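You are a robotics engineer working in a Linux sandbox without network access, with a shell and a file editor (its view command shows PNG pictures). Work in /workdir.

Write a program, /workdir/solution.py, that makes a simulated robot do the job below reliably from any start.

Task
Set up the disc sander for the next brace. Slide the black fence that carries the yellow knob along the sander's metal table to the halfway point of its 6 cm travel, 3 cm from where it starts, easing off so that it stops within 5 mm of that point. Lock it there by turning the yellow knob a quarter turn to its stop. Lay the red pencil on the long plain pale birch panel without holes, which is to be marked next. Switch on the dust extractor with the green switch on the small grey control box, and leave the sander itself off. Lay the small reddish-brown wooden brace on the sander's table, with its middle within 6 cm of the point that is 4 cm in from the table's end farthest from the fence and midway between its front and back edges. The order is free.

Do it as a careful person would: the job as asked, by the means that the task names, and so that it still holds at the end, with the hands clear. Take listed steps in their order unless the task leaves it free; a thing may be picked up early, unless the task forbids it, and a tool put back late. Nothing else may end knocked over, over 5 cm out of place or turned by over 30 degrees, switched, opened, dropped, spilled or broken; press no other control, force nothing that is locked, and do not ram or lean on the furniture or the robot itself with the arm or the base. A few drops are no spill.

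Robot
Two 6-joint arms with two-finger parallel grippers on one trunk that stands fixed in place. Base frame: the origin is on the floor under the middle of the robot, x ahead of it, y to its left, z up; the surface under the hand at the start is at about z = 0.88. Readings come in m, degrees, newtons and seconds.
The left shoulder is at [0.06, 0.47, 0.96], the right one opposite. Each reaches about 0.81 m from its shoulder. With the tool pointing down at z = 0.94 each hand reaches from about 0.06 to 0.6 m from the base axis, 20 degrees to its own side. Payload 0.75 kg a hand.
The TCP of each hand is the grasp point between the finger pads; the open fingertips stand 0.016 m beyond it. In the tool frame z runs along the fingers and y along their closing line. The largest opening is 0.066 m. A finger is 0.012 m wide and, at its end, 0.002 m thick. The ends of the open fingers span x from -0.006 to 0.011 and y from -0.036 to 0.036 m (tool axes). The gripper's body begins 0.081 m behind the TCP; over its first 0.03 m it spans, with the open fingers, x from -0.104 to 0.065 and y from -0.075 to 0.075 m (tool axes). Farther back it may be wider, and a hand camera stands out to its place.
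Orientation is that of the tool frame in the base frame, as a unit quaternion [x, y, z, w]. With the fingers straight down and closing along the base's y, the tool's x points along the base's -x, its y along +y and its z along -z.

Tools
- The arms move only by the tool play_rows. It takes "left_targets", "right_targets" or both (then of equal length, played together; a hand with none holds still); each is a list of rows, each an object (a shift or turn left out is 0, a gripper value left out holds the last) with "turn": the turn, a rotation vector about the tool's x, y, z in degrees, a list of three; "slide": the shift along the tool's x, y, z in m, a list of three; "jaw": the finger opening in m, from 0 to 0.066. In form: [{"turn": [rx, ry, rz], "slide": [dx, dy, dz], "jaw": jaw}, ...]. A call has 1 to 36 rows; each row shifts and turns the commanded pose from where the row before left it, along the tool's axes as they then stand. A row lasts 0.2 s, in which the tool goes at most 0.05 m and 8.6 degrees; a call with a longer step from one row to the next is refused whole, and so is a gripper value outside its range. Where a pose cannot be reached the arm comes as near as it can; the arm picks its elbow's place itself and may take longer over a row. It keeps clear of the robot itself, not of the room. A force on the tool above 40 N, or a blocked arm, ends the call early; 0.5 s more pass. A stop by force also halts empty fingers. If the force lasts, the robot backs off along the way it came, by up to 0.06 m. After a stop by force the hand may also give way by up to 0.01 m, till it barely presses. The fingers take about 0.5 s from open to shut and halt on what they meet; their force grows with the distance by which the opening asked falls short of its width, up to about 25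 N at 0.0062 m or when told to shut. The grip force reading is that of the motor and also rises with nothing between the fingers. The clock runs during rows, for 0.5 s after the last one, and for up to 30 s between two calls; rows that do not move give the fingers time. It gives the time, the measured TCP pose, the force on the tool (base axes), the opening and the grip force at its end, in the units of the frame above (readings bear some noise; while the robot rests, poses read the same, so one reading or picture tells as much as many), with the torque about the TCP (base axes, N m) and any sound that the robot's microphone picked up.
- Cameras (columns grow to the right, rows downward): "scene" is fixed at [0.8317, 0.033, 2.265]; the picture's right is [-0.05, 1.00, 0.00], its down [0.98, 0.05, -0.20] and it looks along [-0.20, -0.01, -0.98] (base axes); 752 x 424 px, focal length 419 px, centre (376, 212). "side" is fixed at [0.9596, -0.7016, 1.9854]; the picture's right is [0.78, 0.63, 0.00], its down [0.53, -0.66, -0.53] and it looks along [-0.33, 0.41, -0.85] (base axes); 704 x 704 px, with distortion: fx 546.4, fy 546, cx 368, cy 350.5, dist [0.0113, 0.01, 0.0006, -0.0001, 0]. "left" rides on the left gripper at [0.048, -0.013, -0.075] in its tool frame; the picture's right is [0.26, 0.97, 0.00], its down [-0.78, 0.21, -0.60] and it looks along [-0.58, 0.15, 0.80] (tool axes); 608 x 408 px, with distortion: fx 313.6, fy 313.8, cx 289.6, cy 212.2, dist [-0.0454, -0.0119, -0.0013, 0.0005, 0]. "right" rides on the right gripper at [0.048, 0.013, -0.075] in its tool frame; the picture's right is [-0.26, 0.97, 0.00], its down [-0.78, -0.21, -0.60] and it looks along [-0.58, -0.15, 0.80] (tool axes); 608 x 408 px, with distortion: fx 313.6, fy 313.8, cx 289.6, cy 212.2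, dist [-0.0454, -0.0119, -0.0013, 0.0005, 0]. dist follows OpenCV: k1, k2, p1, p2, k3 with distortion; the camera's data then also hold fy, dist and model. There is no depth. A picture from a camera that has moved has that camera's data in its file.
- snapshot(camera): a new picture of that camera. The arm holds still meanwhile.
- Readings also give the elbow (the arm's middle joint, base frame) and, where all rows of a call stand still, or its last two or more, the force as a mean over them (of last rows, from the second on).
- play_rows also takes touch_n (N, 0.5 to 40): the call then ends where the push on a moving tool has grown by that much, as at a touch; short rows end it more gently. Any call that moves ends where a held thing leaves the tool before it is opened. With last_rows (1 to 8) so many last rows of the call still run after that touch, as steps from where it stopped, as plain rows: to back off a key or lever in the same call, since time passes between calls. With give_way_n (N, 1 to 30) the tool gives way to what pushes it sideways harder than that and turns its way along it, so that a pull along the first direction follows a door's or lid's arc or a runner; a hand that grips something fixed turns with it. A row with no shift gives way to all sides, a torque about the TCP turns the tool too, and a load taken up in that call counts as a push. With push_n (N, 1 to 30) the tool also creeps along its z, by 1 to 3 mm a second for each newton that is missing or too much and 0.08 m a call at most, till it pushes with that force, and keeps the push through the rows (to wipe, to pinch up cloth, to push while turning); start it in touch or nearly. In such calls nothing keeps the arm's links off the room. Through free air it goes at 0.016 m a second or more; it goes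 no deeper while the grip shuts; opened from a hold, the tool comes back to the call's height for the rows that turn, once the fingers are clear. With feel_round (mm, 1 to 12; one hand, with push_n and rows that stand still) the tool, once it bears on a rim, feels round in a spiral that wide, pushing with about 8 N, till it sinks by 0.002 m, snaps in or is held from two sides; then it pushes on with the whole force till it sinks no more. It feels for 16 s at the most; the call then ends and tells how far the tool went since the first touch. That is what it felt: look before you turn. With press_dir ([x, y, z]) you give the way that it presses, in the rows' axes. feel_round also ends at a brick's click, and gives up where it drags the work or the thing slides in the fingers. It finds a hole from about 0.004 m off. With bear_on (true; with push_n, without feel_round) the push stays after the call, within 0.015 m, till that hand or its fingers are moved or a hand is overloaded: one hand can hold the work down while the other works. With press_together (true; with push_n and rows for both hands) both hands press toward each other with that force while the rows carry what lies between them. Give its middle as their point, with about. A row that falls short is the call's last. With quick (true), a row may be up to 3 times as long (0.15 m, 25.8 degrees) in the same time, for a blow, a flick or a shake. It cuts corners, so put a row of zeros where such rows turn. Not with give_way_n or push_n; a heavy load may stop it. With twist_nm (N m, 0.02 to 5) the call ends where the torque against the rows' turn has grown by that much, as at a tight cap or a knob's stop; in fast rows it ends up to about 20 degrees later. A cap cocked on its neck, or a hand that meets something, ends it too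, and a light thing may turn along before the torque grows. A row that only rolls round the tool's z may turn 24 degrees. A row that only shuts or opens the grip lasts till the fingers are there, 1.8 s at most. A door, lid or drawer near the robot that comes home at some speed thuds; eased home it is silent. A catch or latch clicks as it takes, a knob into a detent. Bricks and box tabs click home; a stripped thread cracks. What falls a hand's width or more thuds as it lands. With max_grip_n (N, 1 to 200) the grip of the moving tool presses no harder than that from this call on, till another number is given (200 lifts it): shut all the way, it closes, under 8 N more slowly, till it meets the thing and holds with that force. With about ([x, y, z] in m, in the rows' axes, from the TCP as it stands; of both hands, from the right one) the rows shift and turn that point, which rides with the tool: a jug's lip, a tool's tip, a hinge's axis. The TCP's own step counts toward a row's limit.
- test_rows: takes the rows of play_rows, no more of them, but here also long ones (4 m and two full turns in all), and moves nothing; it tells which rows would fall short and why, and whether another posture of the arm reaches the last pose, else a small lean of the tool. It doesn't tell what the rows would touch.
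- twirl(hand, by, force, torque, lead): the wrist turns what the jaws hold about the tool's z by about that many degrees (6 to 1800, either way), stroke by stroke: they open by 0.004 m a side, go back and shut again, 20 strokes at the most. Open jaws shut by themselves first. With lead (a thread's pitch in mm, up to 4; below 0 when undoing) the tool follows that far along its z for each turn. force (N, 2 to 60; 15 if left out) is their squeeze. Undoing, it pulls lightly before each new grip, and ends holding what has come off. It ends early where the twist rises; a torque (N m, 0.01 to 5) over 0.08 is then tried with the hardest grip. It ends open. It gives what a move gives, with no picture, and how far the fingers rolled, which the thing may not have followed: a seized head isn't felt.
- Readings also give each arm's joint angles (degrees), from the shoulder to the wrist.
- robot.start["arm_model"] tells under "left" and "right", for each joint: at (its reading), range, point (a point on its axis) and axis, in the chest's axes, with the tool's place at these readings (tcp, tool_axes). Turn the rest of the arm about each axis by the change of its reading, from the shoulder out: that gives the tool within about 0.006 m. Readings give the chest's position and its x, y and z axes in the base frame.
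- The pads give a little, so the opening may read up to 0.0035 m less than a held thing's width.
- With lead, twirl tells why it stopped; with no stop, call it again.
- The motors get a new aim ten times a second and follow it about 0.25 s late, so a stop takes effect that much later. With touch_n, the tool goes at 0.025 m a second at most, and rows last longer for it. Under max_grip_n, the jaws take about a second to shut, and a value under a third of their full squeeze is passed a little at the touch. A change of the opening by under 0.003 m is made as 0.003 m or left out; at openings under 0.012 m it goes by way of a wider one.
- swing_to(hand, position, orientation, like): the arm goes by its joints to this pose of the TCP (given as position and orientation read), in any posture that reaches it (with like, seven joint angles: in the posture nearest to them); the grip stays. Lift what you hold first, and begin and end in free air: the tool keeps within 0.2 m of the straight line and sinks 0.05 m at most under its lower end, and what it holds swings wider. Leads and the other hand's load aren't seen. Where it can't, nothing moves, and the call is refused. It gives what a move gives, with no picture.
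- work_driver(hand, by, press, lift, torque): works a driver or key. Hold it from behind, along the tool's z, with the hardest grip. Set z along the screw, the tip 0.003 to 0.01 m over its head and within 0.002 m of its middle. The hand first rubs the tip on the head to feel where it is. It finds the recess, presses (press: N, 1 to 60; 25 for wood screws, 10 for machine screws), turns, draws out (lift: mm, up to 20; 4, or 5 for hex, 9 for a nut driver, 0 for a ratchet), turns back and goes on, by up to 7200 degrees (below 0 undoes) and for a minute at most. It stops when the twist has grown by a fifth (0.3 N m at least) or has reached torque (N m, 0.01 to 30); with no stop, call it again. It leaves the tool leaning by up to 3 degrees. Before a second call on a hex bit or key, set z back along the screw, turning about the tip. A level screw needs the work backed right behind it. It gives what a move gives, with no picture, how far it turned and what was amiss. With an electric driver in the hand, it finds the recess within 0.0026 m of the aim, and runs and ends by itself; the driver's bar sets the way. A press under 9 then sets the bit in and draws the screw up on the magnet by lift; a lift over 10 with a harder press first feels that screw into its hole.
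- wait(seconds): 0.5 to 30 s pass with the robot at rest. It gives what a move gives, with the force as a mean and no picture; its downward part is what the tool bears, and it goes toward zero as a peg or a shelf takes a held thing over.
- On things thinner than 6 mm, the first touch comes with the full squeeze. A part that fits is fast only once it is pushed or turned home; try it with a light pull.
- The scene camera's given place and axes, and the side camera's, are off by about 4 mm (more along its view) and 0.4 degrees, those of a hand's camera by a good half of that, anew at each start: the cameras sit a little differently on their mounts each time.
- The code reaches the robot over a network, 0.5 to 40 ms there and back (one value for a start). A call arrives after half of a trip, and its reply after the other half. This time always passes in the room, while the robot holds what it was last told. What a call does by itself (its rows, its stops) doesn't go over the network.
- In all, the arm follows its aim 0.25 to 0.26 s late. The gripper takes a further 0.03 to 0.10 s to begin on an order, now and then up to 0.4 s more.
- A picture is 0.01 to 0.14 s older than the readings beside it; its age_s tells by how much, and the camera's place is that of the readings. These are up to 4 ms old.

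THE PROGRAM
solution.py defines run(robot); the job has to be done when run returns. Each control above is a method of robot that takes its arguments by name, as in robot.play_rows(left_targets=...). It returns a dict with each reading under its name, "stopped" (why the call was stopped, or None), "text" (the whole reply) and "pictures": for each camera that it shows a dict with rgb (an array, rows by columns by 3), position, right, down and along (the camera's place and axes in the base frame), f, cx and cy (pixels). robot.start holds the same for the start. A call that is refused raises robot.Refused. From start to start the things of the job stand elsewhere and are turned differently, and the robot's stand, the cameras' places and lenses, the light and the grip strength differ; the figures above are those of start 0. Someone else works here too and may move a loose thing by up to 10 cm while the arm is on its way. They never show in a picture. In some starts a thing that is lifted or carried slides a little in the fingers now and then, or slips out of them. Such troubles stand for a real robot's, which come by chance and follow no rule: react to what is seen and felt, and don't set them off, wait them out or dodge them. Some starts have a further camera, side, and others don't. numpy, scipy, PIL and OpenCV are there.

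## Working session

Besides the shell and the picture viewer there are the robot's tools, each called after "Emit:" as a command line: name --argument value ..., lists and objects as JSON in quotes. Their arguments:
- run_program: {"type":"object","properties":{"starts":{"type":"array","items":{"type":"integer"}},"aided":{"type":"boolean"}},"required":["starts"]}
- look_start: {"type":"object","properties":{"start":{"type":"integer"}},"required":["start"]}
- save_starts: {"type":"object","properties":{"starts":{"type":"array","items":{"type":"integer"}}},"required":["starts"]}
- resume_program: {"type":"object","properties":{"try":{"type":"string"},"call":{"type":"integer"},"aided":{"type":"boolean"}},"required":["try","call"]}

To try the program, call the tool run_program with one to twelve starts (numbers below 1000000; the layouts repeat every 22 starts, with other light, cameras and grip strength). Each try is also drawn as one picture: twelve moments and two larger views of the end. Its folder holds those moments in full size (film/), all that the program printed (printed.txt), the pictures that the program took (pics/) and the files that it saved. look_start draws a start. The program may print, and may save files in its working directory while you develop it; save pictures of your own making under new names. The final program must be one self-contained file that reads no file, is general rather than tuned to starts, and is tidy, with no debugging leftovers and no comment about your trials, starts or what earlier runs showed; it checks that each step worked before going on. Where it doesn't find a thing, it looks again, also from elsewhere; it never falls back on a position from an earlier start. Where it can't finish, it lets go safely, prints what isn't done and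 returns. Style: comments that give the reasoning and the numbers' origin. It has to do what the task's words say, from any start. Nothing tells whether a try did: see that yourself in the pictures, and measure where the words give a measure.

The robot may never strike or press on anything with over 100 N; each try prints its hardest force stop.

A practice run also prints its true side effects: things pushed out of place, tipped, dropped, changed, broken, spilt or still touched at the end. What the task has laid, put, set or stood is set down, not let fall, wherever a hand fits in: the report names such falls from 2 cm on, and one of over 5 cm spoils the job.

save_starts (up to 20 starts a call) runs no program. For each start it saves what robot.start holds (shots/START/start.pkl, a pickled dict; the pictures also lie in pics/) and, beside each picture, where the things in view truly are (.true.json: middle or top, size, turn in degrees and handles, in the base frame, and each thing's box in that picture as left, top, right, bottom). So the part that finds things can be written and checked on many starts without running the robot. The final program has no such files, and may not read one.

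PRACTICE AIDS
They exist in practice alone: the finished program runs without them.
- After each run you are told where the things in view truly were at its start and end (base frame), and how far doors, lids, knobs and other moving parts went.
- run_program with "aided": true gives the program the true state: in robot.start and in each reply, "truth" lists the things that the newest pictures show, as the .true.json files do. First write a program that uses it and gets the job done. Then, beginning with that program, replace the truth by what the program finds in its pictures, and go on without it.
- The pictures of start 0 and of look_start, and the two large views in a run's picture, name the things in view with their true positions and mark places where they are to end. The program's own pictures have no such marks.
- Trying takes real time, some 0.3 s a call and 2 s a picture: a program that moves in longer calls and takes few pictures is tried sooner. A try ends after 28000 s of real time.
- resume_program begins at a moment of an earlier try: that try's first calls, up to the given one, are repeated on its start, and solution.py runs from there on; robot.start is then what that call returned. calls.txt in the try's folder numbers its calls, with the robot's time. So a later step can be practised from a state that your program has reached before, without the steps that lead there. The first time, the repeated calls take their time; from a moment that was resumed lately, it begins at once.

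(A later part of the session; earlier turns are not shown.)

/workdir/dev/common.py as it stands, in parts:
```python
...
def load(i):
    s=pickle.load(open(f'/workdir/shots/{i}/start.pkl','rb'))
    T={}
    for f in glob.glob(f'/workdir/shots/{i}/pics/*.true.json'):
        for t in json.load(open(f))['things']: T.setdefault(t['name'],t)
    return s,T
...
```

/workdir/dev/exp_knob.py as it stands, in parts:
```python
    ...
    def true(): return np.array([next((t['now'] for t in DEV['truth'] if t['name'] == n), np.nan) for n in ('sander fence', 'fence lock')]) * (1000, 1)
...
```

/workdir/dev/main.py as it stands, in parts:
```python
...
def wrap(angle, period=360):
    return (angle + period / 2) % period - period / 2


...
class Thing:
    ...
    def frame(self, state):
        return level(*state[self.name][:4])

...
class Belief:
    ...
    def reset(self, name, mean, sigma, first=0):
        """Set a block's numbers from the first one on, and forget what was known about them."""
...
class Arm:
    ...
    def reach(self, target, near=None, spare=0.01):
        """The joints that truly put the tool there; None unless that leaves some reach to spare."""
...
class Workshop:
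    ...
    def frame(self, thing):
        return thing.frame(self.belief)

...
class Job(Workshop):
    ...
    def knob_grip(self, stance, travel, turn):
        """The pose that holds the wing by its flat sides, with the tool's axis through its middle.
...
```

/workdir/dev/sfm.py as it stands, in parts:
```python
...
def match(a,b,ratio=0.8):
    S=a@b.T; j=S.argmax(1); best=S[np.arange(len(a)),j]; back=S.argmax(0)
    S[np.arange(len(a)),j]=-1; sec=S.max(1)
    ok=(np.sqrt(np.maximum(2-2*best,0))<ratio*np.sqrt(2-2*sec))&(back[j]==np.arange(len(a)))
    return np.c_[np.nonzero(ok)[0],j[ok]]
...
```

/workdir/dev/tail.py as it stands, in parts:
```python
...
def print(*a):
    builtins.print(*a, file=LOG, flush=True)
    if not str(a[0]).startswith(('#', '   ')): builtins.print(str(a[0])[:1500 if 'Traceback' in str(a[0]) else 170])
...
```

```bash
cd /workdir/runs; echo S5; grep -n "" 016_start5/log.txt | sed -n 14,75p | grep -v "settle<\|swing<" | cut -c1-190 | sed 's/stopped in row.*hand)://; s/; the commanded.*//' ; echo S12;  grep -n -B7 "passed its" 016_start12/log.txt | cut -c1-170 | grep -v "Trying"
```

```text
S5
15:   30.7 r grip<take_knob n1 at [ 481.7   -6.7 1105.9] lag [-0.2  0.5 -0.  -0.7  0.6 -0.7] F [-6. -9.  1.] gap 0.0179 
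16:#w -0.1 -0 sup [0.51 0.89 0.72] true [0.0, 1.0] gap 0.0179
17:   34.6 r move<ease_fence n15 at [ 481.6  -32.3 1106. ] lag [ 0.3  2.3 -0.1 -0.9 -0.1 -0.6] F [20. 22.  9.] gap 0.0175 
18:#w 25.8 0 sup [0.84 0.83 0.7 ] true [0.0257, 1.0] gap 0.0175
19:   36.4 r nudge<ease_fence n4 at [ 481.4  -34.6 1106. ] lag [ 0.4  2.4 -0.2 -0.9 -0.  -0.6] F [16. 19.  6.] gap 0.0175 
20:#w 27.8 -0 sup [0.86 0.84 0.7 ] true [0.0278, 1.0] gap 0.0175
21:   37.9 r nudge<ease_fence n3 at [ 481.5  -35.6 1106. ] lag [ 0.3  2.6 -0.4 -0.7  0.1 -0.7] F [20. 23. 10.] gap 0.0175 
22:#w 29.5 -0 sup [0.82 0.88 0.71] true [0.0291, 1.0] gap 0.0175
23:   40.8 r roll<turn_to n10 at [ 481.9  -39.4 1109.3] lag [ 0.1  2.  -0.2 -0.7  0.4 -0.6] F [16. 15.  9.] gap 0.0171 
24:#w 29.5 41 sup [0.86 0.85 0.77] true [0.0297, 40.7] gap 0.0171
25:   42.5 r roll<turn_to n15 at [ 480.   -41.6 1119.7] lag [  0.1   0.9  -0.   -0.8   0.2 -52.2] F [-11. -12. -11.] gap 0.0  the held thing left the tool; the 
26:Trying to set and lock the fence: the right arm was stopped:  the held thing left the tool
27:   45.0 r grip<let_go n1 at [ 480.1  -41.5 1120.1] lag [-0.  -0.  -0.   0.1 -0.1 -0.2] F [3. 4. 4.] gap 0.0239 
28:   46.6 r move<let_go n5 at [ 458.   -63.1 1159.1] lag [ 0.1  1.1 -0.1  0.3 -0.6 -0.6] F [14. 17.  9.] gap 0.0239 
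31:#5 r san ok q [ 0.79 -0.02 -0.01] sup [0.83 0.83 0.84] u 3.7 [ 484.7   -0.5 1100. ] [-0.4 25.1 48.2] d [-3.  -3.3  3.1]  true 0.0252 true 40.7
33:#6 r san ok q [0.81 0.81 0.81] sup [0.8  0.83 0.87] u 1.3 [ 485.    -0.1 1100. ] [-0.4 24.9 45. ] d [-0.2 -0.4 -0.6]  true 0.0252 true 40.7
35:#7 r san ok q [0.76 0.76 0.76] sup [0.88 0.72 0.83] u 1.1 [ 484.8   -0.3 1100. ] [-0.4 25.  44. ] d [ 0.2  0.4 -0.4]  true 0.0252 true 40.7
37:#8 r san ok q [0.78 0.78 0.78] sup [0.89 0.74 0.83] u 0.8 [ 484.7   -0.4 1100. ] [-0.4 24.9 43.4] d [ 0.   0.1 -0.2]  true 0.0252 true 40.7
38:   69.6 r move<take_knob n5 at [ 471.2  -38.5 1112.4] lag [-0.1  0.   0.9  0.1  0.4  0. ] F [-12. -14.  -5.] gap 0.022 
40:   72.5 r move<take_knob n7 at [ 479.7  -31.1 1105.9] lag [-0.  -0.4  0.6 -0.1  0.5 -0.2] F [-15. -17.  -2.] gap 0.022 
41:   73.5 r grip<take_knob n1 at [ 479.8  -30.5 1106.3] lag [-0.1 -0.3  0.3  0.1  0.5 -0.4] F [-16. -15.  -0.] gap 0.0194 
42:   76.6 r roll<turn_to n13 at [ 480.6  -27.7 1111.2] lag [ 0.1 -0.2 -0.3 -0.1  0.1  0.7] F [-13. -12.  -3.] gap 0.0129 
43:#w 20.6 3 sup [0.88 0.92 0.66] true [0.0203, -0.0] gap 0.0129
44:   79.1 r nudge<ease_fence n8 at [ 480.6  -30.4 1111.2] lag [ 0.4  0.4 -1.1 -0.1 -0.   0.7] F [14. 17. 20.] gap 0.0129 
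45:#w 23.2 3 sup [0.84 0.92 0.66] true [0.0229, -0.0] gap 0.0129
46:   81.2 r nudge<ease_fence n6 at [ 480.6  -35.1 1111.3] lag [ 0.4  0.5 -1.3 -0.2  0.2  0.7] F [15. 17. 19.] gap 0.0129 
47:#w 27.9 4 sup [0.8  0.89 0.65] true [0.0276, -0.0] gap 0.0129
48:   82.7 r nudge<ease_fence n3 at [ 480.6  -36.7 1111.1] lag [ 0.4  0.4 -1.2 -0.2  0.1  0.7] F [14. 16. 19.] gap 0.0129 
49:#w 29.3 3 sup [0.84 0.92 0.66] true [0.0292, -0.0] gap 0.0129
50:   86.0 r roll<turn_to n12 at [ 480.9  -39.2 1111.9] lag [ 0.2 -0.1 -0.4 -0.3 -0.4 -0.8] F [ 6.  9. 16.] gap 0.0133 
51:#w 29.1 38 sup [0.85 0.84 0.79] true [0.0296, 38.6] gap 0.0133
52:   90.1 r roll<turn_to n16 at [ 478.5  -40.5 1120. ] lag [ 0.2 -0.9 -0.5 -0.1 -0.  -1.1] F [-9. -7.  6.] gap 0.0095 
53:#w 29.0 90 sup [0.77 0.81 0.62] true [0.0295, 90.0] gap 0.0095
54:   91.9 r roll<turn_to n3 at [ 478.9  -40.6 1120.9] lag [ 0.3 -0.9 -0.4 -0.4 -0.3 -1.4] F [-2. -3. 12.] gap 0.0103 
55:#w 29.1 89 sup [0.78 0.8  0.75] true [0.0295, 90.0] gap 0.0103
56:   94.0 r roll<turn_to n3 at [ 476.3  -38.2 1125. ] lag [ 0.5 -1.1 -0.7  0.1 -0.2 -0.2] F [2. 4. 5.] gap 0.0  the held thing left the tool
57:Trying to set and lock the fence: the right arm was stopped:  the held thing left the tool
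58:   96.0 r grip<let_go n1 at [ 476.4  -38.  1125.3] lag [ 0.  -0.   0.  -0.  -0.1  0. ] F [2. 3. 3.] gap 0.0239 
59:   97.6 r move<let_go n5 at [ 454.8  -61.2 1162.9] lag [ 0.   1.   0.1  0.1 -0.7  0. ] F [14. 16.  9.] gap 0.0239 
62:#9 l con ok q [0.76 0.76 0.76] sup [0.73 0.9 ] u 1.9 [590.  217.2 939.9] [-0.3 21.7] d [ 5.8 -2.9 -3.2]  true -22.0
64:#10 l con ok q [0.78 0.77 0.77] sup [0.75 0.89] u 2.2 [585.2 218.7 939.9] [-1.5 21.3] d [ 1.  -2.5  1.8]  true -22.0
66:#11 l con ok q [0.72 0.73 0.72] sup [0.72 0.86] u 2.9 [589.8 214.8 939.8] [-2.4 21.3] d [-3.8 -2.3 -2.1]  true -22.0
67:   117.0 l move<switch_on n8 at [598.4 213.8 964.3] lag [ 0.1  0.7  0.2  0.3  0.8 -0.1] F [-18.  10.  -3.] gap 0.03 
70:   119.9 l grip<switch_on n1 at [601.6 214.8 974.2] lag [-0.2  0.7  0.4  0.3  0.1 -0.3] F [ 0. -0.  4.] gap 0.011 
71:   122.4 l switch_on<run n10 at [581.9 215.1 974.3] lag [-0.1  2.2 -0.2 -0.1 -0.1 -0. ] F [ 24. -13.   4.] gap 0.0106  heard: click
72:   123.3 l grip<let_go n1 at [580.6 214.8 973.3] lag [-0.1  2.2 -0.2  0.1  0.1 -0.1] F [12. -6.  0.] gap 0.0296 
73:   124.9 l move<let_go n5 at [ 564.   216.7 1001.3] lag [-0.1  2.6  0.9 -0.3 -0.3  0.2] F [ 2. -0. -8.] gap 0.0296 
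75:#12 l con ok q [0.78 0.78 0.78] sup [0.77 0.85] u 1.5 [590.7 214.4 939.8] [ -2.3 -14.9] d [ 1.3 -1.5  0.8]  true 22.0
S12
39-   60.0 l swing<travel n3 at [ 457.5   47.3 1133.8] lag [ 0.1 -0.3  1.  -0.5 -0.  -0.3] F [-17.  19. -13.] gap 0.0661 
40-#6 l san ok q [0.81 0.81 0.81] sup [0.8  0.84 0.83] u 0.9 [ 480.2   56.1 1100.1] [ 0.7 31.1 82.6] d [ 0.3  0.1 -0.1]  true 0.0304 true 82.7
41-   62.2 l move<take_knob n5 at [ 468.2   36.7 1116.5] lag [ 0.3  0.2  0.1 -0.7  1.  -0.1] F [-17.  17. -11.] gap 0.0216 
42-   63.2 l settle<move n2 at [ 469.1   34.7 1118.9] lag [ 0.4  0.2  0.6 -0.6 -0.  -0.4] F [-8.  7. -5.] gap 0.0216 
43-   64.1 l settle<move n2 at [ 469.2   36.6 1121.8] lag [ 0.3  0.2  0.6 -0.5  0.  -0.4] F [-19.  18. -14.] gap 0.0216 
44-   66.3 l move<take_knob n8 at [ 476.6   31.9 1106.9] lag [ 0.1 -0.4  0.  -0.4  0.8  0.1] F [-20.  22.  -8.] gap 0.022 
45-   67.2 l settle<move n2 at [ 477.2   31.  1107.1] lag [-0.1 -0.6  0.4 -0.9  0.9 -0.4] F [-0.  2. 17.] gap 0.0227 
46:   68.5 l settle<move n2 at [ 476.6   31.1 1107.3] lag [-0.2 -0.7  0.3 -1.2  1.6 -0.6] F [-10.  11.  -8.] gap 0.0218 stopped in row 2 (left hand): the force on the too
--
58-#10 l san ok q [0.8 0.8 0.8] sup [0.79 0.83 0.81] u 0.8 [ 480.7   55.5 1100.1] [ 0.5 31.3 82.5] d [-0.1  0.3 -0.5]  true 0.0304 true 82.6
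59-   91.4 l move<take_knob n5 at [ 469.3   34.6 1113.7] lag [ 0.2  0.2  0.7 -0.3  0.1  0.3] F [-9.  8. -3.] gap 0.0221 
60-   92.3 l settle<move n2 at [ 469.8   35.6 1114.8] lag [ 0.2  0.2  1.6 -0.2 -0.9  0.2] F [-19.  18. -14.] gap 0.0221 
61-   93.2 l settle<move n2 at [ 468.5   36.1 1123.4] lag [ 0.1  0.5  0.4  0.2  0.4 -0.2] F [-19.  20. -14.] gap 0.0221 
62-   95.4 l move<take_knob n8 at [ 477.7   30.7 1107.2] lag [-0.1 -0.4 -0.   0.2  0.6 -0.2] F [ 9. -8. 22.] gap 0.0225 
63-   96.3 l settle<move n2 at [ 477.6   30.5 1107.2] lag [-0.3 -0.7  0.7 -0.3  0.4 -0.1] F [ 3. -1. 19.] gap 0.0227 
64-   97.3 l settle<move n2 at [ 477.5   30.5 1107.2] lag [-0.4 -1.   1.1 -0.6  0.4 -0.4] F [-22.  27.  -6.] gap 0.0229 
65:   98.4 l settle<move n2 at [ 477.3   30.6 1107.5] lag [-0.5 -1.   0.9 -0.8  1.  -0.6] F [-5.  4. -1.] gap 0.0227 stopped in row 2 (left hand): the force on the tool p
```

View /workdir/runs/016_start3/film.png

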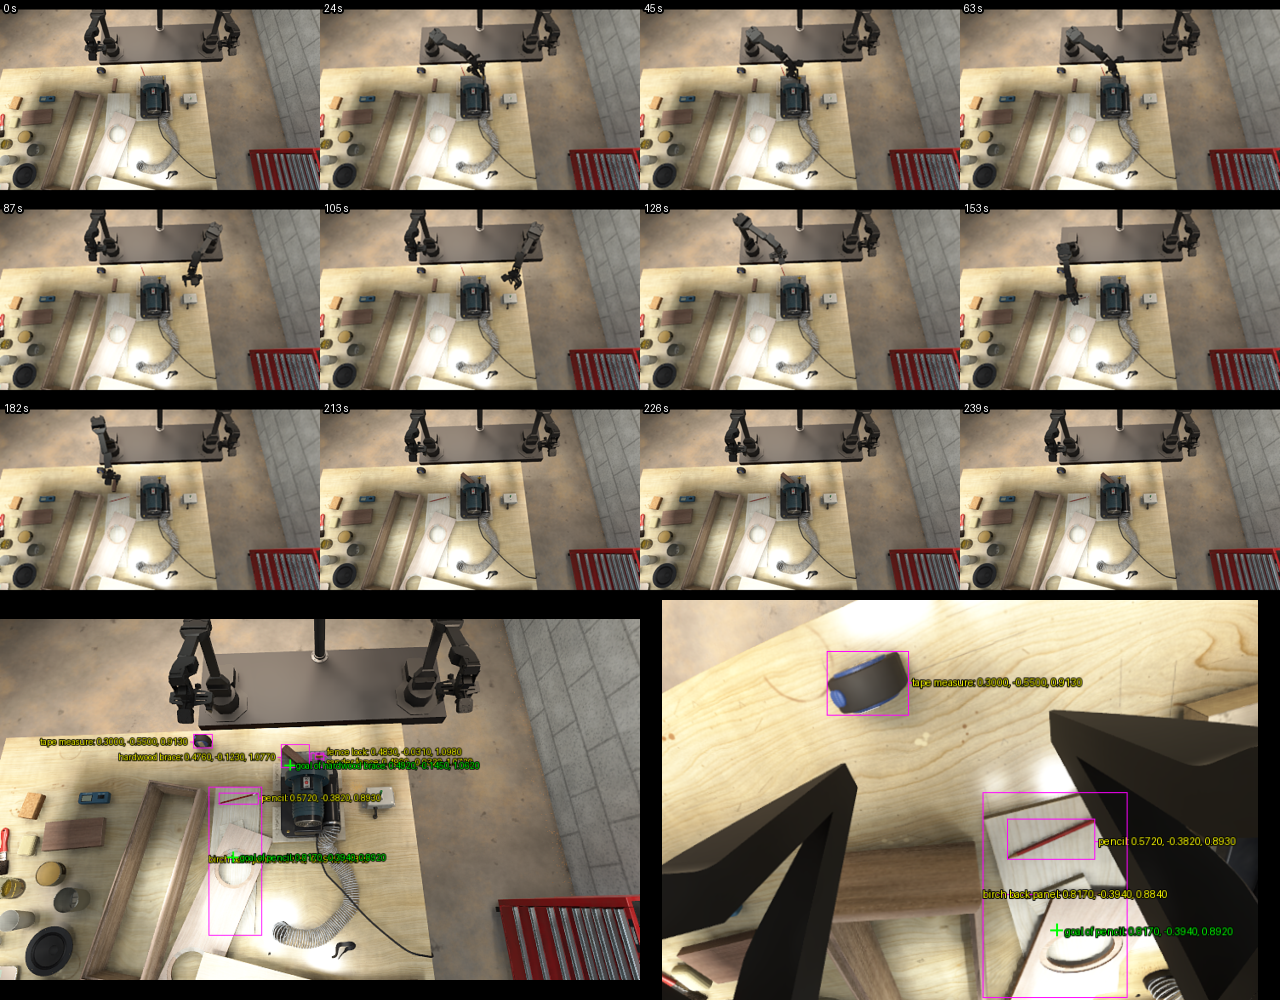

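```bash
cd /workdir/runs; cat > ../dev/knobs.py <<'EOF'
import sys,re
for run in sys.argv[1:]:
    L=open(f'/workdir/runs/{run}/log.txt').read().split('\n'); out=[]
    for i,l in enumerate(L):
        m=re.match(r'\s+([\d.]+) (.) (\S+) n\d+ at \[(.*?)\] lag \[(.*?)\] F \[(.*?)\] gap ([\d.]+)(.*)',l)
        if not m: continue
        at=[float(x) for x in m[4].split()]; lag=[float(x) for x in m[5].split()]; gap=float(m[7])*1e3
        w=re.match(r'#w (\S+) (\S+) .*true \[(.*), (.*)\]',L[i+1])
        tr=f"={float(w[3])*1e3:.1f}/{float(w[4]):.0f}({w[2]})" if w else ''
        if m[3]=='grip<take_knob': out.append(f"\n   {m[2]} G({at[0]:.0f},{at[1]:.0f},{at[2]-1100:.0f})g{gap:.0f}{tr}")
        if m[3]=='roll<turn_to': out.append(f"R({at[0]:.0f},{at[1]:.0f},{at[2]-1100:.0f})g{gap:.0f} l{lag[5]:.1f}{tr}")
        if 'stopped' in m[8] and 'knob' in m[3]+'knob'*('roll' in m[3]): out.append('STOP')
    print(run,' '.join(out))
EOF
python ../dev/knobs.py 016_start{1,4,8,12,3,5,6,10}; sed -n '/^class Sander/,/^class ControlBox/p' ../dev/src/p3.py
```

```text
016_start1 
   l G(479,49,6)g18=1.4/-0(1) R(479,17,8)g10 l0.7=30.5/33(45) R(475,14,9)g19 l2.0=31.9/90(89)
016_start4 
   l G(487,62,8)g16=1.7/0(1) R(488,31,11)g10 l0.8=30.7/35(41) R(483,29,10)g17 l2.2=30.7/90(89)
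016_start8 
   l G(477,49,8)g15=2.4/0(2) R(476,17,10)g9 l0.5=32.3/39(42) R(473,19,11)g15 l3.1=30.8/90(88)
016_start12 
   l G(476,60,6)g16=1.8/-0(1) R(476,27,6)g10 l0.5=32.6/34(39) R(475,32,6)g17 l1.7=30.4/90(89) R(476,33,6)g18 l1.8=30.4/90(89) R(476,33,6)g18 l2.4=30.4/90(89) 
   l G(480,22,7)g15 R(480,21,8)g18 l2.6=30.4/90(89)
016_start3 
   r G(480,-5,6)g14=0.7/5(-1) R(481,-39,7)g14 l-1.3=30.8/37(37) R(478,-45,2)g12 l-1.1=30.2/84(91) R(477,-45,2)g12 l-1.1=30.1/88(95) R(476,-45,2)g11 l-0.6=30.1/90(93) 
   r G(473,-22,7)g14 R(476,-22,8)g14 l-2.5=30.1/90(90)
016_start5 
   r G(482,-7,6)g18=0.0/1(-0) R(482,-39,9)g17 l-0.6=29.7/41(41) R(480,-42,20)g0 l-52.2 STOP 
   r G(480,-30,6)g19 R(481,-28,11)g13 l0.7=20.3/-0(3) R(481,-39,12)g13 l-0.8=29.6/39(38) R(478,-40,20)g10 l-1.1=29.5/90(90) R(479,-41,21)g10 l-1.4=29.5/90(89) R(476,-38,25)g0 l-0.2 STOP 
   r G(482,-38,5)g17 R(483,-38,6)g16 l-1.7=29.5/90(99) R(484,-39,6)g17 l-0.9=29.5/90(87) R(485,-39,6)g17 l-2.1=29.5/90(87)
016_start6 
   r G(486,-10,7)g14=0.1/4(-1) R(487,-43,7)g14 l-1.1=28.5/39(38) R(482,-50,3)g12 l-1.4=29.1/90(91) R(482,-50,3)g12 l-1.2=29.1/90(92) R(481,-50,2)g12 l-1.2=29.1/90(91) 
   r G(479,-35,6)g17 R(480,-36,6)g17 l-1.8=29.0/90(89) R(481,-35,8)g17 l-1.7=29.0/90(86) R(481,-34,8)g18 l-3.7=29.0/90(88)
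016_start10 
   r G(484,-8,6)g14=-0.0/6(-1) R(485,-42,7)g15 l-0.8=30.3/39(39) R(482,-48,3)g13 l-1.6=29.5/83(92) R(481,-48,2)g12 l-1.4=29.5/86(93) R(480,-49,1)g12 l-1.2=29.5/88(97) 
   r G(476,-36,5)g18 R(477,-34,7)g16 l-1.4=29.5/90(85) R(478,-35,8)g17 l-0.7=29.4/90(85) R(479,-35,8)g17 l-2.5=29.4/90(87)
class Sander(Thing):
    """Its frame is the knob's wing at the fence's start: x toward the disc, y to the left.

    The state goes on with the fence's travel (along -y) and the knob's turn (clockwise).
    """
    name, above_bench, tint, surround, sure = 'sander', 0.22, YELLOW, 0.02, 0.5
    yaws = np.arange(-44, 45, 3.0)              # its table faces the robot
    table = Box((0.0105, -0.0797, -0.043), (0.0503, 0.100, 0.005))
    fence = Box((0.0151, 0, -0.0267), (0.0347, 0.0058, 0.0105))
    wing = Box((0, 0, 0), (0.015, 0.004, 0.0068))
    disc = Box((0.065, -0.079, 0.005), (0.001, 0.078, 0.043))
    housing = Box((0.09, -0.079, -0.03), (0.03, 0.087, 0.087))
    solids = (table, housing,
              Box((0.17, -0.079, -0.01), (0.09, 0.07, 0.07)),           # motor
              Box((0.135, -0.079, 0.075), (0.03, 0.025, 0.03)),         # its own switch
              Box((0.12, -0.079, -0.185), (0.175, 0.137, 0.035)),       # boards and foot
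              Box((0.14, -0.075, -0.1), (0.15, 0.115, 0.055)))          # stand and dust pipe

    def first_state(self):
        # The fence's travel is counted from where it is found, so it starts at nought for sure.
        mean, sigma = super().first_state()
        return (*mean, 0, 0), (*sigma, 0.0002, 2)

    def key_points(self, state):
        base, fence, knob = self.frames(state)
        return np.vstack([apply(base, self.table.corners()[1::2]), apply(fence, self.fence.corners()[1::2]),
                          apply(knob, self.wing.corners())])

    def frames(self, state):
        base, (travel, turn) = self.frame(state), state[self.name][4:]
        fence = base @ pose((0, -travel, 0))
        return [base, fence, fence @ pose(turn=(0, 0, -turn))]

    def probes(self, state):
        travel, turn = state[self.name][4:]
        knob = apply(level(0, -travel, 0, -turn), lattice(spread(0.009, 3), [0], [0.003]))
        arc = np.radians(spread(60, 7))
        housing = np.c_[np.full(7, 0.085), -0.079 + 0.083 * np.sin(arc), -0.03 + 0.083 * np.cos(arc)]
        motor = lattice((0.18, 0.22), (-0.119, -0.079, -0.039), [0.025])
        table = lattice((-0.03, -0.01), (-0.17, -0.13, -0.09), [-0.038])
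        return [knob, np.vstack([housing, motor]), table]

    def score(self, knob, body, table):
        grey = average(table)[:, None]
        return (vote((knob - grey) @ YELLOW, 0.4) + 0.3 * vote((knob - grey) @ YELLOW, 2)
                + vote((body - grey) @ TEAL, 0.2) - 1)

    def edges(self, eyes, state):
        top = self.table.centre + (0, 0, 0.005)
        rows = [edge(top + (x, -0.1, 0), top + (x, 0.1, 0), 0.008) for x in (-0.0503, -0.0353, -0.0183, -0.0033)]
        rows += [edge(top + (-0.0503, y, 0), top + (0.0503, y, 0), 0.004) for y in (-0.1, 0.1)]
        disc = top + (0.0542, 0, 0.008)
        if eyes[0][0] < disc[0]:
            rim = [np.array([0, np.sin(a), np.cos(a)]) for a in np.radians(spread(85, 41))]
            rows += [edge(disc + 0.075 * a, disc + 0.075 * b, 1, a, 2 * RED) for a, b in zip(rim, rim[1:])]
        return [np.vstack(rows), self.fence.edges(eyes[1], 0.003, DARK, 0.0015),
                self.wing.edges(eyes[2], 0.0015, YELLOW, 0.0024)]

    def settings(self, state):
        return [((state[self.name][4], turn), (0.008, 12)) for turn in (0, 30, 60, 90)]

    def blinds(self):
        return [(1, self.fence), (2, self.wing)]


class Fingers(Thing):
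    """The wide open fingers' outline. It tells how the hand's camera sits on its mount."""

    def __init__(self, view):
        self.name, self.view = None, view

    def frames(self, state):
        return [self.view.tool(state)]

    def edges(self, eyes, state):
        rows = []
        for side in (-1, 1):
            outline = np.array([(15.2, 47.9, -15.5), (10, 32.2, 14.5), (-1.3, 33, 14.5), (-6.4, 33, -15.5)])
            outline *= (0.001, 0.001 * side, 0.001)
            for a, b, out in zip(outline, outline[1:], ((1, 0, 0), (0, -side, 1), (-1, -side, 0))):
                rows.append(edge(a + 0.1 * (b - a), b - 0.1 * (b - a), norm(b - a) / 20, out, DARK))
        return [np.vstack(rows)]
```

```bash
cd /workdir/dev; cat common.py | head -40; cat > t_stance.py <<'EOF'
import pickle, numpy as np
from main import *
class R: pass
r=R(); r.start=pickle.load(open('/workdir/shots/3/start.pkl','rb'))
job=Job(r)
for dy in (0.05,0,-0.05,-0.1,-0.15):
    job.belief.reset('sander',(0.483,0.049+dy,1.10,0,0,0),(.001,)*6)
    knob=job.frame(job.sander)[:3,3]; out=[]
    for arm in job.arms:
      for spare in (0.028,0.02):
        x,y,_=knob-arm.chain.shoulder; h=np.degrees(np.arctan2(y,x)); fr=wrap(h+45,180)-45
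        for tilt in range(10,80):
            g=[job.knob_grip((h,tilt,fr),a,b) for a,b in ((0,0),(.03,0),(.03,105))]
            js=[arm.reach(x,spare=spare) for x in g]
            if all(j is not None for j in js): out.append((arm.name,spare,round(h),tilt,int(js[1][4]))); break
    print(dy,out)
EOF
python t_stance.py; python - <<'EOF'
import json,glob
import collections
c=collections.Counter()
for i in range(22):
    for f in glob.glob(f'/workdir/shots/{i}/**/*scene*.true.json',recursive=True):
        d=json.load(open(f)); d=d if isinstance(d,list) else d.get('things',d)
        for t in d:
            if t['name']=='birch back panel': c[round(t['centre'][1]+.345,2)]+=1
print(c)
EOF
```

```text
import pickle,json,glob,numpy as np,cv2
def load(i):
    s=pickle.load(open(f'/workdir/shots/{i}/start.pkl','rb'))
    T={}
    for f in glob.glob(f'/workdir/shots/{i}/pics/*.true.json'):
        for t in json.load(open(f))['things']: T.setdefault(t['name'],t)
    return s,T
def save(p,rgb): cv2.imwrite(p,cv2.cvtColor(np.ascontiguousarray(rgb),cv2.COLOR_RGB2BGR))
def grid(ims,n):
    h=max(i.shape[0] for i in ims); w=max(i.shape[1] for i in ims)
    ims=[np.pad(i,((0,h-i.shape[0]),(0,w-i.shape[1]),(0,0))) for i in ims]
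    while len(ims)%n: ims.append(np.zeros_like(ims[0]))
    return np.vstack([np.hstack(ims[k:k+n]) for k in range(0,len(ims),n)])
0.05 [('left', 0.028, -41, 30, 75), ('left', 0.02, -41, 28, 80), ('right', 0.028, 53, 62, 29), ('right', 0.02, 53, 59, 35)]
0 [('left', 0.028, -45, 38, 65), ('left', 0.02, -45, 36, 70), ('right', 0.028, 51, 51, 44), ('right', 0.02, 51, 48, 50)]
-0.05 [('left', 0.028, -48, 47, 54), ('left', 0.02, -48, 45, 58), ('right', 0.028, 48, 41, 58), ('right', 0.02, 48, 39, 62)]
-0.1 [('left', 0.028, -51, 58, 39), ('left', 0.02, -51, 55, 46), ('right', 0.028, 45, 33, 68), ('right', 0.02, 45, 31, 72)]
-0.15 [('left', 0.028, -53, 71, 22), ('left', 0.02, -53, 68, 28), ('right', 0.028, 41, 25, 78), ('right', 0.02, 41, 23, 82)]
Counter({-0.05: 11, 0.0: 8, 0.05: 2, -0.15: 1})
```

```bash
cd /workdir/runs; grep -h "STILL\|# still" 016_start*/log.txt | sort | uniq -c; grep -B6 -A8 "does not show" 016_start5/log.txt | grep -v "^   " | cut -c1-200; grep -B3 -A12 "Carrying the brace" 016_start4/log.txt | cut -c1-190;  sed -n '/^class Brace/,$p' ../dev/src/p3.py;  sed -n '/^class Pencil/,/^class /p' ../dev/src/p3.py | head -0
```

```text
     14 # still brace
     16 # still pencil
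      2 NOT STILL brace
#21 r bra NO q [0.06 0.06 0.06 0.33] sup [0.33] u 0.8 [ 451.6 -389.4  895.4] [71.5] d [0. 0. 0.]  true [0.367, -0.426, 0.895] 72.0
#22 r bra NO q [0.08 0.06 0.08 0.35] sup [0.35] u 0.7 [ 451.6 -389.4  895.4] [71.5] d [0. 0. 0.]  true [0.367, -0.426, 0.895] 72.0
#23 r bra NO q [ 0.07 -2.5  -2.32  0.34] sup [0.34] u 0.9 [ 451.6 -389.4  895.4] [71.5] d [0. 0. 0.]  true [0.367, -0.426, 0.895] 72.0
Trying to lay the brace on the sander's table: the brace does not show where it should be
#24 r san ok q [0.82 0.29 0.28] sup [0.82 0.86 0.83] u 0.7 [ 487.6   -4.3 1099.8] [-0.8 29.4 88.7] d [0.7 0.7 1.8]  true 0.0295 true 86.4
#25 r bra ok q [0.89 0.89 0.89 0.89] sup [0.89] u 0.4 [ 369.  -430.9  895. ] [71.7] d [ 1.6  4.3 -0.9]  true [0.367, -0.426, 0.895] 72.0
#26 r bra ok q [0.9 0.9 0.9 0.9] sup [0.9] u 0.5 [ 368.9 -430.7  895.1] [71.7] d [-0.5  0.1 -0.5]  true [0.367, -0.426, 0.895] 72.0
   162.4 r grip<pick n1 at [ 435.6 -278.4  902.6] lag [-0.2 -0.1  0.2 -0.2  0.1 -0. ] F [ 4. -4. 10.] gap 0.029 
   164.2 r move<carry n6 at [ 425.6 -284.   926.4] lag [ 0.1  2.3  0.7 -0.1 -0.5 -0.2] F [  2.   2. -10.] gap 0.029  held [5. 1. 5.]
   167.0 r swing<travel n11 at [ 433.4 -281.  1066.9] lag [-0.2  4.   6.3  2.6 -6.4 -5.4] F [ 1. -0.  1.] gap 0.0 stopped in row 8 (right hand): the held thing left the tool; the commanded p
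Carrying the brace: the right arm was stopped: stopped in row 8 (right hand): the held thing left the tool; the commanded pose is now the measured one
   167.7 r grip<carry n1 at [ 433.4 -280.9 1066.8] lag [ 0.  0.  0.  0. -0.  0.] F [ 1. -1.  1.] gap 0.0 
Trying to lay the brace on the sander's table: the brace slipped out of the fingers
   172.6 r swing<travel n13 at [ 311.9 -462.9 1159.4] lag [-0.1  0.9  0.4  0.5 -0.5 -0.4] F [ 4.  1. -8.] gap 0.066 
   180.0 r swing<travel n13 at [ 421.5 -147.9 1173.7] lag [-0.4 -0.1  1.1 -0.   0.3 -0.1] F [-11. -10.  -9.] gap 0.066 
#18 r san ok q [0.78 0.78 0.78] sup [0.78 0.86 0.79] u 1.8 [ 492.9   53.4 1101.3] [ 0.7 30.9 89.9] d [ 1.8 -0.4  0.5]  true 0.0307 true 90.0
   185.4 r swing<travel n11 at [ 404.5 -351.7  975.1] lag [ 0.2  1.7 -0.2 -0.5  0.6  0.6] F [14.  0. -0.] gap 0.066 
#19 r bra ok q [0.79 0.79 0.79 0.79] sup [0.79] u 0.7 [ 441.1 -274.3  895. ] [64.] d [ 5.3  4.3 -3.5]  true [0.438, -0.281, 0.895] -117.0
   187.9 r swing<travel n4 at [ 430.3 -283.6  938.7] lag [-0.4  0.   0.6 -0.3  0.6  0.1] F [-12.  -5.   2.] gap 0.066 
#20 r bra ok q [0.78 0.78 0.78 0.67] sup [0.79] u 1.5 [ 440.6 -273.8  894.9] [64.] d [-1.1 -0.2  1. ]  true [0.438, -0.281, 0.895] -117.0
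   190.5 r move<lower n5 at [ 436.8 -278.5  919.9] lag [-0.2 -0.1  0.7 -0.4  0.2  0.6] F [-8. -5.  4.] gap 0.052 
   191.4 r settle<move n2 at [ 438.7 -277.3  922. ] lag [-0.2 -0.   0.9 -0.2 -0.3 -0.1] F [-12.  -3.  -0.] gap 0.052 
   193.4 r move<lower n7 at [ 436.9 -278.1  902.5] lag [-0.  -0.   0.  -0.9  0.2  0.6] F [ 1. -1.  8.] gap 0.052 
class Brace(Thing):
    name, above_bench, tint, surround, sure = 'brace', 0.015, BROWN, 0.04, 0.5
    grain = 0.004
    body = Box((0, 0, 0), (0.06, 0.015, 0.015))
    solids = (body,)
    marks = lattice((-0.05, 0.05), [0], [0])
    loose = True
    # The sander's table is reached only with a leaning hand, so the brace is taken with that lean.
    opening, tip_height, tilts, grip_places = 0.052, 0.008, range(0, 46, 5), (0, -0.015, 0.015)

    def probes(self, state):
        along = spread(0.052, 7)
        return [lattice(along, (-0.008, 0.008), [0.015]), lattice(along, [-0.033], [0]), lattice(along, [0.033], [0]),
                lattice([-0.076], spread(0.008, 3), [0]), lattice([0.076], spread(0.008, 3), [0])]

    def score(self, top, *around):
        # Evenly reddish-brown, unlike what lies on each of its four sides.
        inside = average(top @ BROWN)[:, None]
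        redness = average(top @ RED)[:, None]       # all that tells it from something black
        outside = [vote(np.maximum(inside - side @ BROWN, 3 * (redness - side @ RED)), 0.4) for side in around]
        border = average(np.concatenate(around, 1) @ RED)[:, None]
        uneven = average(np.abs(top @ BROWN - inside))
        unlike = vote(np.abs((around[0] - around[1]) @ DARK), 2)
        return (np.mean(outside, 0) * np.isfinite(top[..., 0]).mean(1) - uneven - unlike
                + 0.5 * (vote(top @ RED - border, 0.12) - 1))

    def edges(self, eyes, state):
        # Up on the sander it is seen against black, grey and brown; on the bench, against pale wood.
        return [self.body.edges(eyes[0], 0.004, ANY_COLOUR if self.height(state) > ALOFT else BROWN)]


class Panel(Thing):
    """The birch panel's near end: 196 mm wide, 9 mm thick. Its frame is on the top, 60 mm in."""
    name, above_bench, tint, surround, sure = 'panel', 0.009, -YELLOW, 0.125, 0.3
    grain = 0.006
    yaws = np.arange(-60, 61, 4.0)              # it runs away from the robot
    body = Box((0, 0, -0.0045), (0.06, 0.098, 0.0045))
    marks = lattice([-0.06], (-0.09, 0.09), [0])

    def probes(self, state):
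        across, along = spread(0.085, 7), spread(0.048, 5)
        return [lattice((-0.03, 0, 0.03, 0.05), across, [0]),
                lattice([-0.051], across, [0]), lattice([-0.072], across, [-0.009]),
                lattice(along, [0.089], [0]), lattice(along, [0.110], [-0.009]),
                lattice(along, [-0.089], [0]), lattice(along, [-0.110], [-0.009])]

    def score(self, top, *borders):
        # Plain and less yellow than the bench beyond its end and both sides, yet no darker.
        pale = [vote((outer - inner) @ YELLOW, 0.1) for inner, outer in zip(borders[::2], borders[1::2])]
        top = np.concatenate([top, *borders[::2]], 1)
        uneven = average(norm(top - average(top)[:, None], axis=2))
        darker = average(top @ DARK) - average(np.concatenate(borders[1::2], 1) @ DARK)
        return 0.7 * np.mean(pale, 0) + 0.3 * np.min(pale, 0) - uneven - np.maximum(darker - 0.2, 0)

    def edges(self, eyes, state):
        corner = np.array([-0.06, 0.098, 0])
        rows = [edge(corner * (1, -1, 1), corner, 0.006, (-1, 0, 0), -YELLOW - 0.5 * DARK)]
        rows += [edge((-0.06, y, 0), (0.07, y, 0), 0.006, (0, y, 0), -YELLOW - 0.5 * DARK) for y in (-0.098, 0.098)]
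        return [np.vstack(rows)]


class ControlBox(Thing):
    """Its frame is the lever's pivot, on the top. The lever tips 22 degrees either way."""
    name, above_bench, tint, surround, sure = 'control box', 0.06, GREEN, 0.03, 0.5
    yaws = np.arange(-44, 45, 4.0)              # it faces the robot
    OFF, ON = 22, -22                           # OFF leans away from the front
    case = Box((0, 0, -0.03), (0.040, 0.055, 0.030))
    lever = Box((0, 0, 0.021), (0.004, 0.004, 0.0135))
    solids = (case,)

    def first_state(self):
        mean, sigma = super().first_state()
        return (*mean, self.OFF), (*sigma, 3)

    def key_points(self, state):
        base, lever = self.frames(state)
        return np.vstack([apply(base, self.case.corners()[1::2]), apply(lever, self.lever.corners())])

    def frames(self, state):
        base = self.frame(state)
        return [base, base @ pose(turn=(0, state[self.name][4], 0))]

    def probes(self, state):
        lever = apply(pose(turn=(0, state[self.name][4], 0)), lattice([0], [0], (0.018, 0.024, 0.03)))
        rim = np.vstack([lattice((-1, 1), spread(0.7, 4), [0]), lattice(spread(0.7, 4), (-1, 1), [0])])
        return [lever, rim * (0.031, 0.046, 0), rim * (0.049, 0.064, 0)]

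    def score(self, lever, top, around):
        green = lever @ GREEN - average(top @ GREEN)[:, None]
        plain = average(norm(top - average(top)[:, None], axis=2))
        return vote(green, 0.15) + 0.3 * vote(green, 1) + 0.5 * vote(norm(top - around, axis=2), 0.3) - plain - 0.4

    def edges(self, eyes, state):
        rim = self.case.edges(eyes[0], 0.006)
        sides = self.lever.edges(eyes[1], 0.002, GREEN, 0.004)
        sides[:, :3] += sides[:, 6:9] * 0.08 * (sides[:, 2:3] - 0.021)      # it widens toward its head
        return [rim[rim[:, 2] > -0.001], sides]

    def settings(self, state):
        return [([lean], [6]) for lean in (self.OFF, self.ON)]

    def blinds(self):
        return [(1, self.lever)]


class Sander(Thing):
    """Its frame is the knob's wing at the fence's start: x toward the disc, y to the left.

    The state goes on with the fence's travel (along -y) and the knob's turn (clockwise).
    """
    name, above_bench, tint, surround, sure = 'sander', 0.22, YELLOW, 0.02, 0.5
    yaws = np.arange(-44, 45, 3.0)              # its table faces the robot
    table = Box((0.0105, -0.0797, -0.043), (0.0503, 0.100, 0.005))
    fence = Box((0.0151, 0, -0.0267), (0.0347, 0.0058, 0.0105))
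    wing = Box((0, 0, 0), (0.015, 0.004, 0.0068))
    disc = Box((0.065, -0.079, 0.005), (0.001, 0.078, 0.043))
    housing = Box((0.09, -0.079, -0.03), (0.03, 0.087, 0.087))
    solids = (table, housing,
              Box((0.17, -0.079, -0.01), (0.09, 0.07, 0.07)),           # motor
              Box((0.135, -0.079, 0.075), (0.03, 0.025, 0.03)),         # its own switch
              Box((0.12, -0.079, -0.185), (0.175, 0.137, 0.035)),       # boards and foot
              Box((0.14, -0.075, -0.1), (0.15, 0.115, 0.055)))          # stand and dust pipe

    def first_state(self):
        # The fence's travel is counted from where it is found, so it starts at nought for sure.
        mean, sigma = super().first_state()
        return (*mean, 0, 0), (*sigma, 0.0002, 2)

    def key_points(self, state):
        base, fence, knob = self.frames(state)
        return np.vstack([apply(base, self.table.corners()[1::2]), apply(fence, self.fence.corners()[1::2]),
                          apply(knob, self.wing.corners())])

    def frames(self, state):
        base, (travel, turn) = self.frame(state), state[self.name][4:]
        fence = base @ pose((0, -travel, 0))
        return [base, fence, fence @ pose(turn=(0, 0, -turn))]

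    def probes(self, state):
        travel, turn = state[self.name][4:]
        knob = apply(level(0, -travel, 0, -turn), lattice(spread(0.009, 3), [0], [0.003]))
        arc = np.radians(spread(60, 7))
        housing = np.c_[np.full(7, 0.085), -0.079 + 0.083 * np.sin(arc), -0.03 + 0.083 * np.cos(arc)]
        motor = lattice((0.18, 0.22), (-0.119, -0.079, -0.039), [0.025])
        table = lattice((-0.03, -0.01), (-0.17, -0.13, -0.09), [-0.038])
        return [knob, np.vstack([housing, motor]), table]

    def score(self, knob, body, table):
        grey = average(table)[:, None]
        return (vote((knob - grey) @ YELLOW, 0.4) + 0.3 * vote((knob - grey) @ YELLOW, 2)
                + vote((body - grey) @ TEAL, 0.2) - 1)

    def edges(self, eyes, state):
        top = self.table.centre + (0, 0, 0.005)
        rows = [edge(top + (x, -0.1, 0), top + (x, 0.1, 0), 0.008) for x in (-0.0503, -0.0353, -0.0183, -0.0033)]
        rows += [edge(top + (-0.0503, y, 0), top + (0.0503, y, 0), 0.004) for y in (-0.1, 0.1)]
        disc = top + (0.0542, 0, 0.008)
        if eyes[0][0] < disc[0]:
            rim = [np.array([0, np.sin(a), np.cos(a)]) for a in np.radians(spread(85, 41))]
            rows += [edge(disc + 0.075 * a, disc + 0.075 * b, 1, a, 2 * RED) for a, b in zip(rim, rim[1:])]
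        return [np.vstack(rows), self.fence.edges(eyes[1], 0.003, DARK, 0.0015),
                self.wing.edges(eyes[2], 0.0015, YELLOW, 0.0024)]

    def settings(self, state):
        return [((state[self.name][4], turn), (0.008, 12)) for turn in (0, 30, 60, 90)]

    def blinds(self):
        return [(1, self.fence), (2, self.wing)]


class Fingers(Thing):
    """The wide open fingers' outline. It tells how the hand's camera sits on its mount."""

    def __init__(self, view):
        self.name, self.view = None, view

    def frames(self, state):
        return [self.view.tool(state)]

    def edges(self, eyes, state):
        rows = []
        for side in (-1, 1):
            outline = np.array([(15.2, 47.9, -15.5), (10, 32.2, 14.5), (-1.3, 33, 14.5), (-6.4, 33, -15.5)])
            outline *= (0.001, 0.001 * side, 0.001)
            for a, b, out in zip(outline, outline[1:], ((1, 0, 0), (0, -side, 1), (-1, -side, 0))):
                rows.append(edge(a + 0.1 * (b - a), b - 0.1 * (b - a), norm(b - a) / 20, out, DARK))
        return [np.vstack(rows)]
```

```bash
cd /workdir/dev; cat replay.py | head -60; ls ../runs/016_start3/pics | grep scene; cat src/p4.py
```

```text
"""Offline replay of logged looks: from replay import *; job, arm, thing, view, e = setup('009', 14)"""
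import glob, pickle, sys, importlib
sys.path.insert(0, '/workdir/dev')
import main as M
from main import *
np.set_printoptions(suppress=True, linewidth=200, precision=2)
class Fake:
    class Refused(Exception): pass
    def __init__(self, start): self.start = start
_cache = {}
def load_run(run):
    if run not in _cache:
        d = sorted(glob.glob(f"/workdir/runs/{run}*"))[0]
        L = pickle.load(open(d + '/log.pkl', 'rb')); job = Job(Fake(L['start']))
        job.overview(job.things, L['start']['pictures']['scene'])
        _cache[run] = (L, job)
    return _cache[run]
def setup(run, n):
    L, job = load_run(run); e = next(x for x in L['log'] if x['n'] == n)
    b = job.belief
    for name, i in e['slots'].items():      # slots may have grown since the log was made
        k = b.slots[name][:len(i)]; b.mean[k] = e['mean'][i]
    old = np.concatenate(list(e['slots'].values())); new = np.concatenate([b.slots[n_][:len(i)] for n_, i in e['slots'].items()])
    b.cov[new] = 0; b.cov[:, new] = 0; b.cov[np.ix_(new, new)] = e['cov'][np.ix_(old, old)]
    job.located = {t for t in job.things if t.name in e['located']}
    arm = next(a for a in job.arms if a.name == e['arm']); thing = next(t for t in job.things if t.name == e['thing'])
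    return job, arm, thing, HandView(e['pic'], arm, e['gap']), e
FITS = []
_i = Fit.__init__
def _init(self, *a, **k):
    _i(self, *a, **k); FITS.append(self)
Fit.__init__ = _init
def draw(f, label=''):
    im = f.view.rgb.astype(np.uint8).copy(); im[f.mask < .5] = im[f.mask < .5] * .6
    if hasattr(f, 'hits') and len(f.hits) == len(f.pixels):
        for p, h in zip(f.pixels, f.hits): cv2.circle(im, tuple(map(int, np.round(p))), 1, (0, 255, 255) if h > .5 else (255, 0, 255), -1)
    cv2.putText(im, f"{label} {f.quality():.2f}", (5, 400), 0, .6, (0, 255, 0), 2)
    return im
def sheet(ims, cols=2, path='/workdir/pics/a.png', scale=1):
    ims = list(ims) + [np.zeros_like(ims[0])] * (-len(ims) % cols)
    im = np.vstack([np.hstack(ims[i:i + cols]) for i in range(0, len(ims), cols)])
    cv2.imwrite(path, cv2.resize(im, None, fx=scale, fy=scale, interpolation=cv2.INTER_AREA)[..., ::-1])
def relook(run, n):
    job, arm, thing, view, e = setup(run, n); FITS.clear()
    ok = job.look(arm, thing, e['reach'], view); v = job.belief[thing.name]
    print(run, n, thing.name, ok, np.array([f.quality() for f in FITS]), (v[:3] * 1e3).round(1), v[3:].round(3))
    return draw(max(FITS, key=Fit.quality), f'{run} #{n}')
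if __name__ == '__main__':
    sheet([relook(*((a.split(':')[0], int(a.split(':')[1])))) for a in sys.argv[1:]])
000_scene.json
000_scene.png
154_scene.json
154_scene.png
155_scene.json
155_scene.png
164_scene.json
164_scene.png
165_scene.json
165_scene.png
# ------------------------------------------------------------------------- what is known

class Belief:
    """Kalman filter over named blocks of numbers: the things' states and the arms' errors."""

    def __init__(self):
        self.mean, self.cov, self.slots = np.zeros(0), np.zeros((0, 0)), {}
        self.random = np.random.default_rng(0)
        self.reset('play', np.zeros(6), np.ones(6))

    def __getitem__(self, name):
        return self.mean[self.slots[name]]

    def __contains__(self, name):
        return name in self.slots

    def reset(self, name, mean, sigma, first=0):
        """Set a block's numbers from the first one on, and forget what was known about them."""
        if name not in self.slots:
            self.slots[name] = len(self.mean) + np.arange(len(mean))
            self.mean, self.cov = np.pad(self.mean, (0, len(mean))), np.pad(self.cov, (0, len(mean)))
        i = self.slots[name][first:first + len(mean)]
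        self.mean[i] = mean
        self.cov[i] = self.cov[:, i] = 0
        self.cov[i, i] = np.square(sigma)

    def loosen(self, name, sigma):
        i = self.slots[name]
        self.cov[i, i] += np.square(sigma)

    def copy(self):
        other = copy.copy(self)
        other.mean, other.cov = self.mean.copy(), self.cov.copy()
        return other


class Fit:
    """The most likely state after one picture of a hand, given the belief before it.

    The unknowns u are whitened: the state is mean + root @ u, with u standard normal.
    """
    NOISE = 2.0     # pixels; more than an edge's own noise, as errors along one edge go together

    def __init__(self, belief, view, thing, mask, found=None):
        belief = belief.copy()
        self.belief, self.view, self.thing, self.mask = belief, view, thing, mask
        # No two pictures fit one model of the arm exactly, so each gets a little play of its own.
        belief.reset('play', np.zeros(6), [0.0004] * 3 + [0.15] * 3)
        self.names = [name for name in (view.arm.name, 'play', thing.name) if name]
        self.slots = np.concatenate([belief.slots[name] for name in self.names])
        self.root = np.linalg.cholesky(belief.cov[np.ix_(self.slots, self.slots)])
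        self.u, self.cov = np.zeros(len(self.slots)), np.eye(len(self.slots))
        self.support = np.zeros(len(thing.frames(belief)))
        if found is not None:
            self.start_at(found)
        for _ in range(2):
            if not self.sweep():
                return
        for width in (3, 2, 1.5, 1.2):
            self.refine(width)

    def state(self, u):
        values = self.belief.mean.copy()
        values[self.slots] += self.root @ u
        return {name: values[self.belief.slots[name]] for name in self.names}

    def parts(self, u):
        """The pose of each part in the camera's frame."""
        state = self.state(u)
        to_camera = inv(self.view.camera(state))
        return [to_camera @ frame for frame in self.thing.frames(state)]

    def project(self, points, u):
        return np.vstack([self.view.pixels(apply(T, p)) for T, p in zip(self.parts(u), points)])

    def slopes(self, points):
        """How the points' pixels move with each unknown."""
        pixels = self.project(points, self.u)
        steps = 0.001 * np.eye(len(self.u))
        return pixels, np.stack([self.project(points, self.u + step) - pixels for step in steps], -1) / 0.001

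    def start_at(self, found):
        """Move the thing's marks to where the search saw them, which is good to about 3 mm."""
        seen = apply(inv(self.view.camera(self.belief)) @ found, self.thing.marks)
        noise = 0.003 * self.view.focal[0] / seen[:, 2].mean()
        for _ in range(3):
            pixels, J = self.slopes([self.thing.marks])
            J, miss = J.reshape(-1, len(self.u)) / noise, (self.view.pixels(seen) - pixels).ravel() / noise
            self.cov = inv(np.eye(len(self.u)) + J.T @ J)
            self.u = self.cov @ J.T @ (miss + J @ self.u)

    def measure(self, reach=None):
        """For each edge point in view: its part, its slopes across the edge, the contrast there."""
        parts = self.parts(self.u)
        groups = self.thing.edges([inv(T)[:3, 3] for T in parts], self.belief)
        rows, part = np.vstack(groups), np.repeat(np.arange(len(groups)), [len(g) for g in groups])
        pixels, J = self.slopes([g[:, :3] for g in groups])
        along = unit(self.project([g[:, :3] + 1e-4 * g[:, 3:6] for g in groups], self.u) - pixels)
        outward = self.project([g[:, :3] + 1e-4 * g[:, 6:9] for g in groups], self.u) - pixels
        normals = along[:, ::-1] * (1, -1)
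        normals *= np.where((normals * outward).sum(1) < 0, -1, 1)[:, None]
        seen = sample(self.mask, pixels) > 0.99
        points = np.vstack([apply(T, g[:, :3]) for T, g in zip(parts, groups)])
        for k, box in self.thing.blinds():
            back = inv(parts[k])
            seen &= (part == k) | ~box.hides(back[:3, 3], apply(back, points))
        if seen.sum() < 10:
            return None
        J = np.einsum('nd,ndu->nu', normals, J)[seen]
        if reach is None:
            reach = int(np.clip(4 * np.sqrt(np.einsum('nu,uv,nv->n', J, self.cov, J).max()), 8, 70))
        self.pixels = pixels[seen]
        return (part[seen], J,
                *self.view.edge_strength(self.mask, pixels[seen], normals[seen], rows[seen, 9:], reach))

    def sweep(self):
        """Find the best of the many ways to match the edges, by sampling ever more narrowly."""
        measured = self.measure()
        if measured is None:
            return False
        _, J, steps, strength = measured
        strength = strength / (strength + 0.12)
        root = np.linalg.cholesky(self.cov)
        basis = root @ np.linalg.svd(J @ root, full_matrices=False)[2][:8].T    # all that shows
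        mean, cov = np.zeros(basis.shape[1]), 1.5 * np.eye(basis.shape[1])
        rows = np.arange(len(J))
        for _ in range(8):
            tries = self.belief.random.multivariate_normal(mean, cov, 1500)
            shift = tries @ (J @ basis).T
            blurred = gaussian_filter1d(strength, max(1.0, 0.4 * shift.std(0).mean()), axis=1)
            index = np.clip(np.rint(2 * (shift - steps[0])).astype(int), 0, len(steps) - 1)
            score = blurred[rows, index].sum(1) - 0.25 * ((self.u + tries @ basis.T) ** 2).sum(1)
            best = tries[np.argsort(-score)[:60]]
            mean, cov = best.mean(0), 0.8 * np.cov(best.T) + 0.2 * cov
        self.u = self.u + basis @ mean
        self.cov = 0.25 * self.cov
        return True

    def refine(self, width):
        """One Gauss-Newton step toward the edges within about this many pixels."""
        measured = self.measure(8)
        if measured is None:
            self.support[:] = 0
            return
        part, J, steps, strength = measured
        places, sure = edge_peaks(steps, strength)
        votes = sure ** 2 * np.exp(-0.5 * (places / width) ** 2)
        total = votes.sum(1)
        miss, self.hits = (votes * places).sum(1) / (total + 1e-9), total / (total + 0.05)
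        weight = self.hits / self.NOISE ** 2
        self.cov = inv(np.eye(len(self.u)) + J.T @ (J * weight[:, None]))
        self.u = self.cov @ J.T @ (weight * (miss + J @ self.u))
        # The share of each part's edges that the picture shows; a few points alone don't count.
        self.support = np.array([self.hits[part == k].sum() / max((part == k).sum(), 15)
                                 for k in range(len(self.support))])

    def quality(self):
        """Edges that are really there count for a fit, an unlikely state against it."""
        return 0.5 * (self.support.mean() + self.support.min()) - 0.003 * self.u @ self.u

    def update(self, belief):
        gain = self.belief.cov[:, self.slots] @ inv(self.root).T
        belief.mean = self.belief.mean + gain @ self.u
        belief.cov = self.belief.cov - gain @ (np.eye(len(self.u)) - self.cov) @ gain.T
        belief.reset('play', np.zeros(6), np.ones(6))
```

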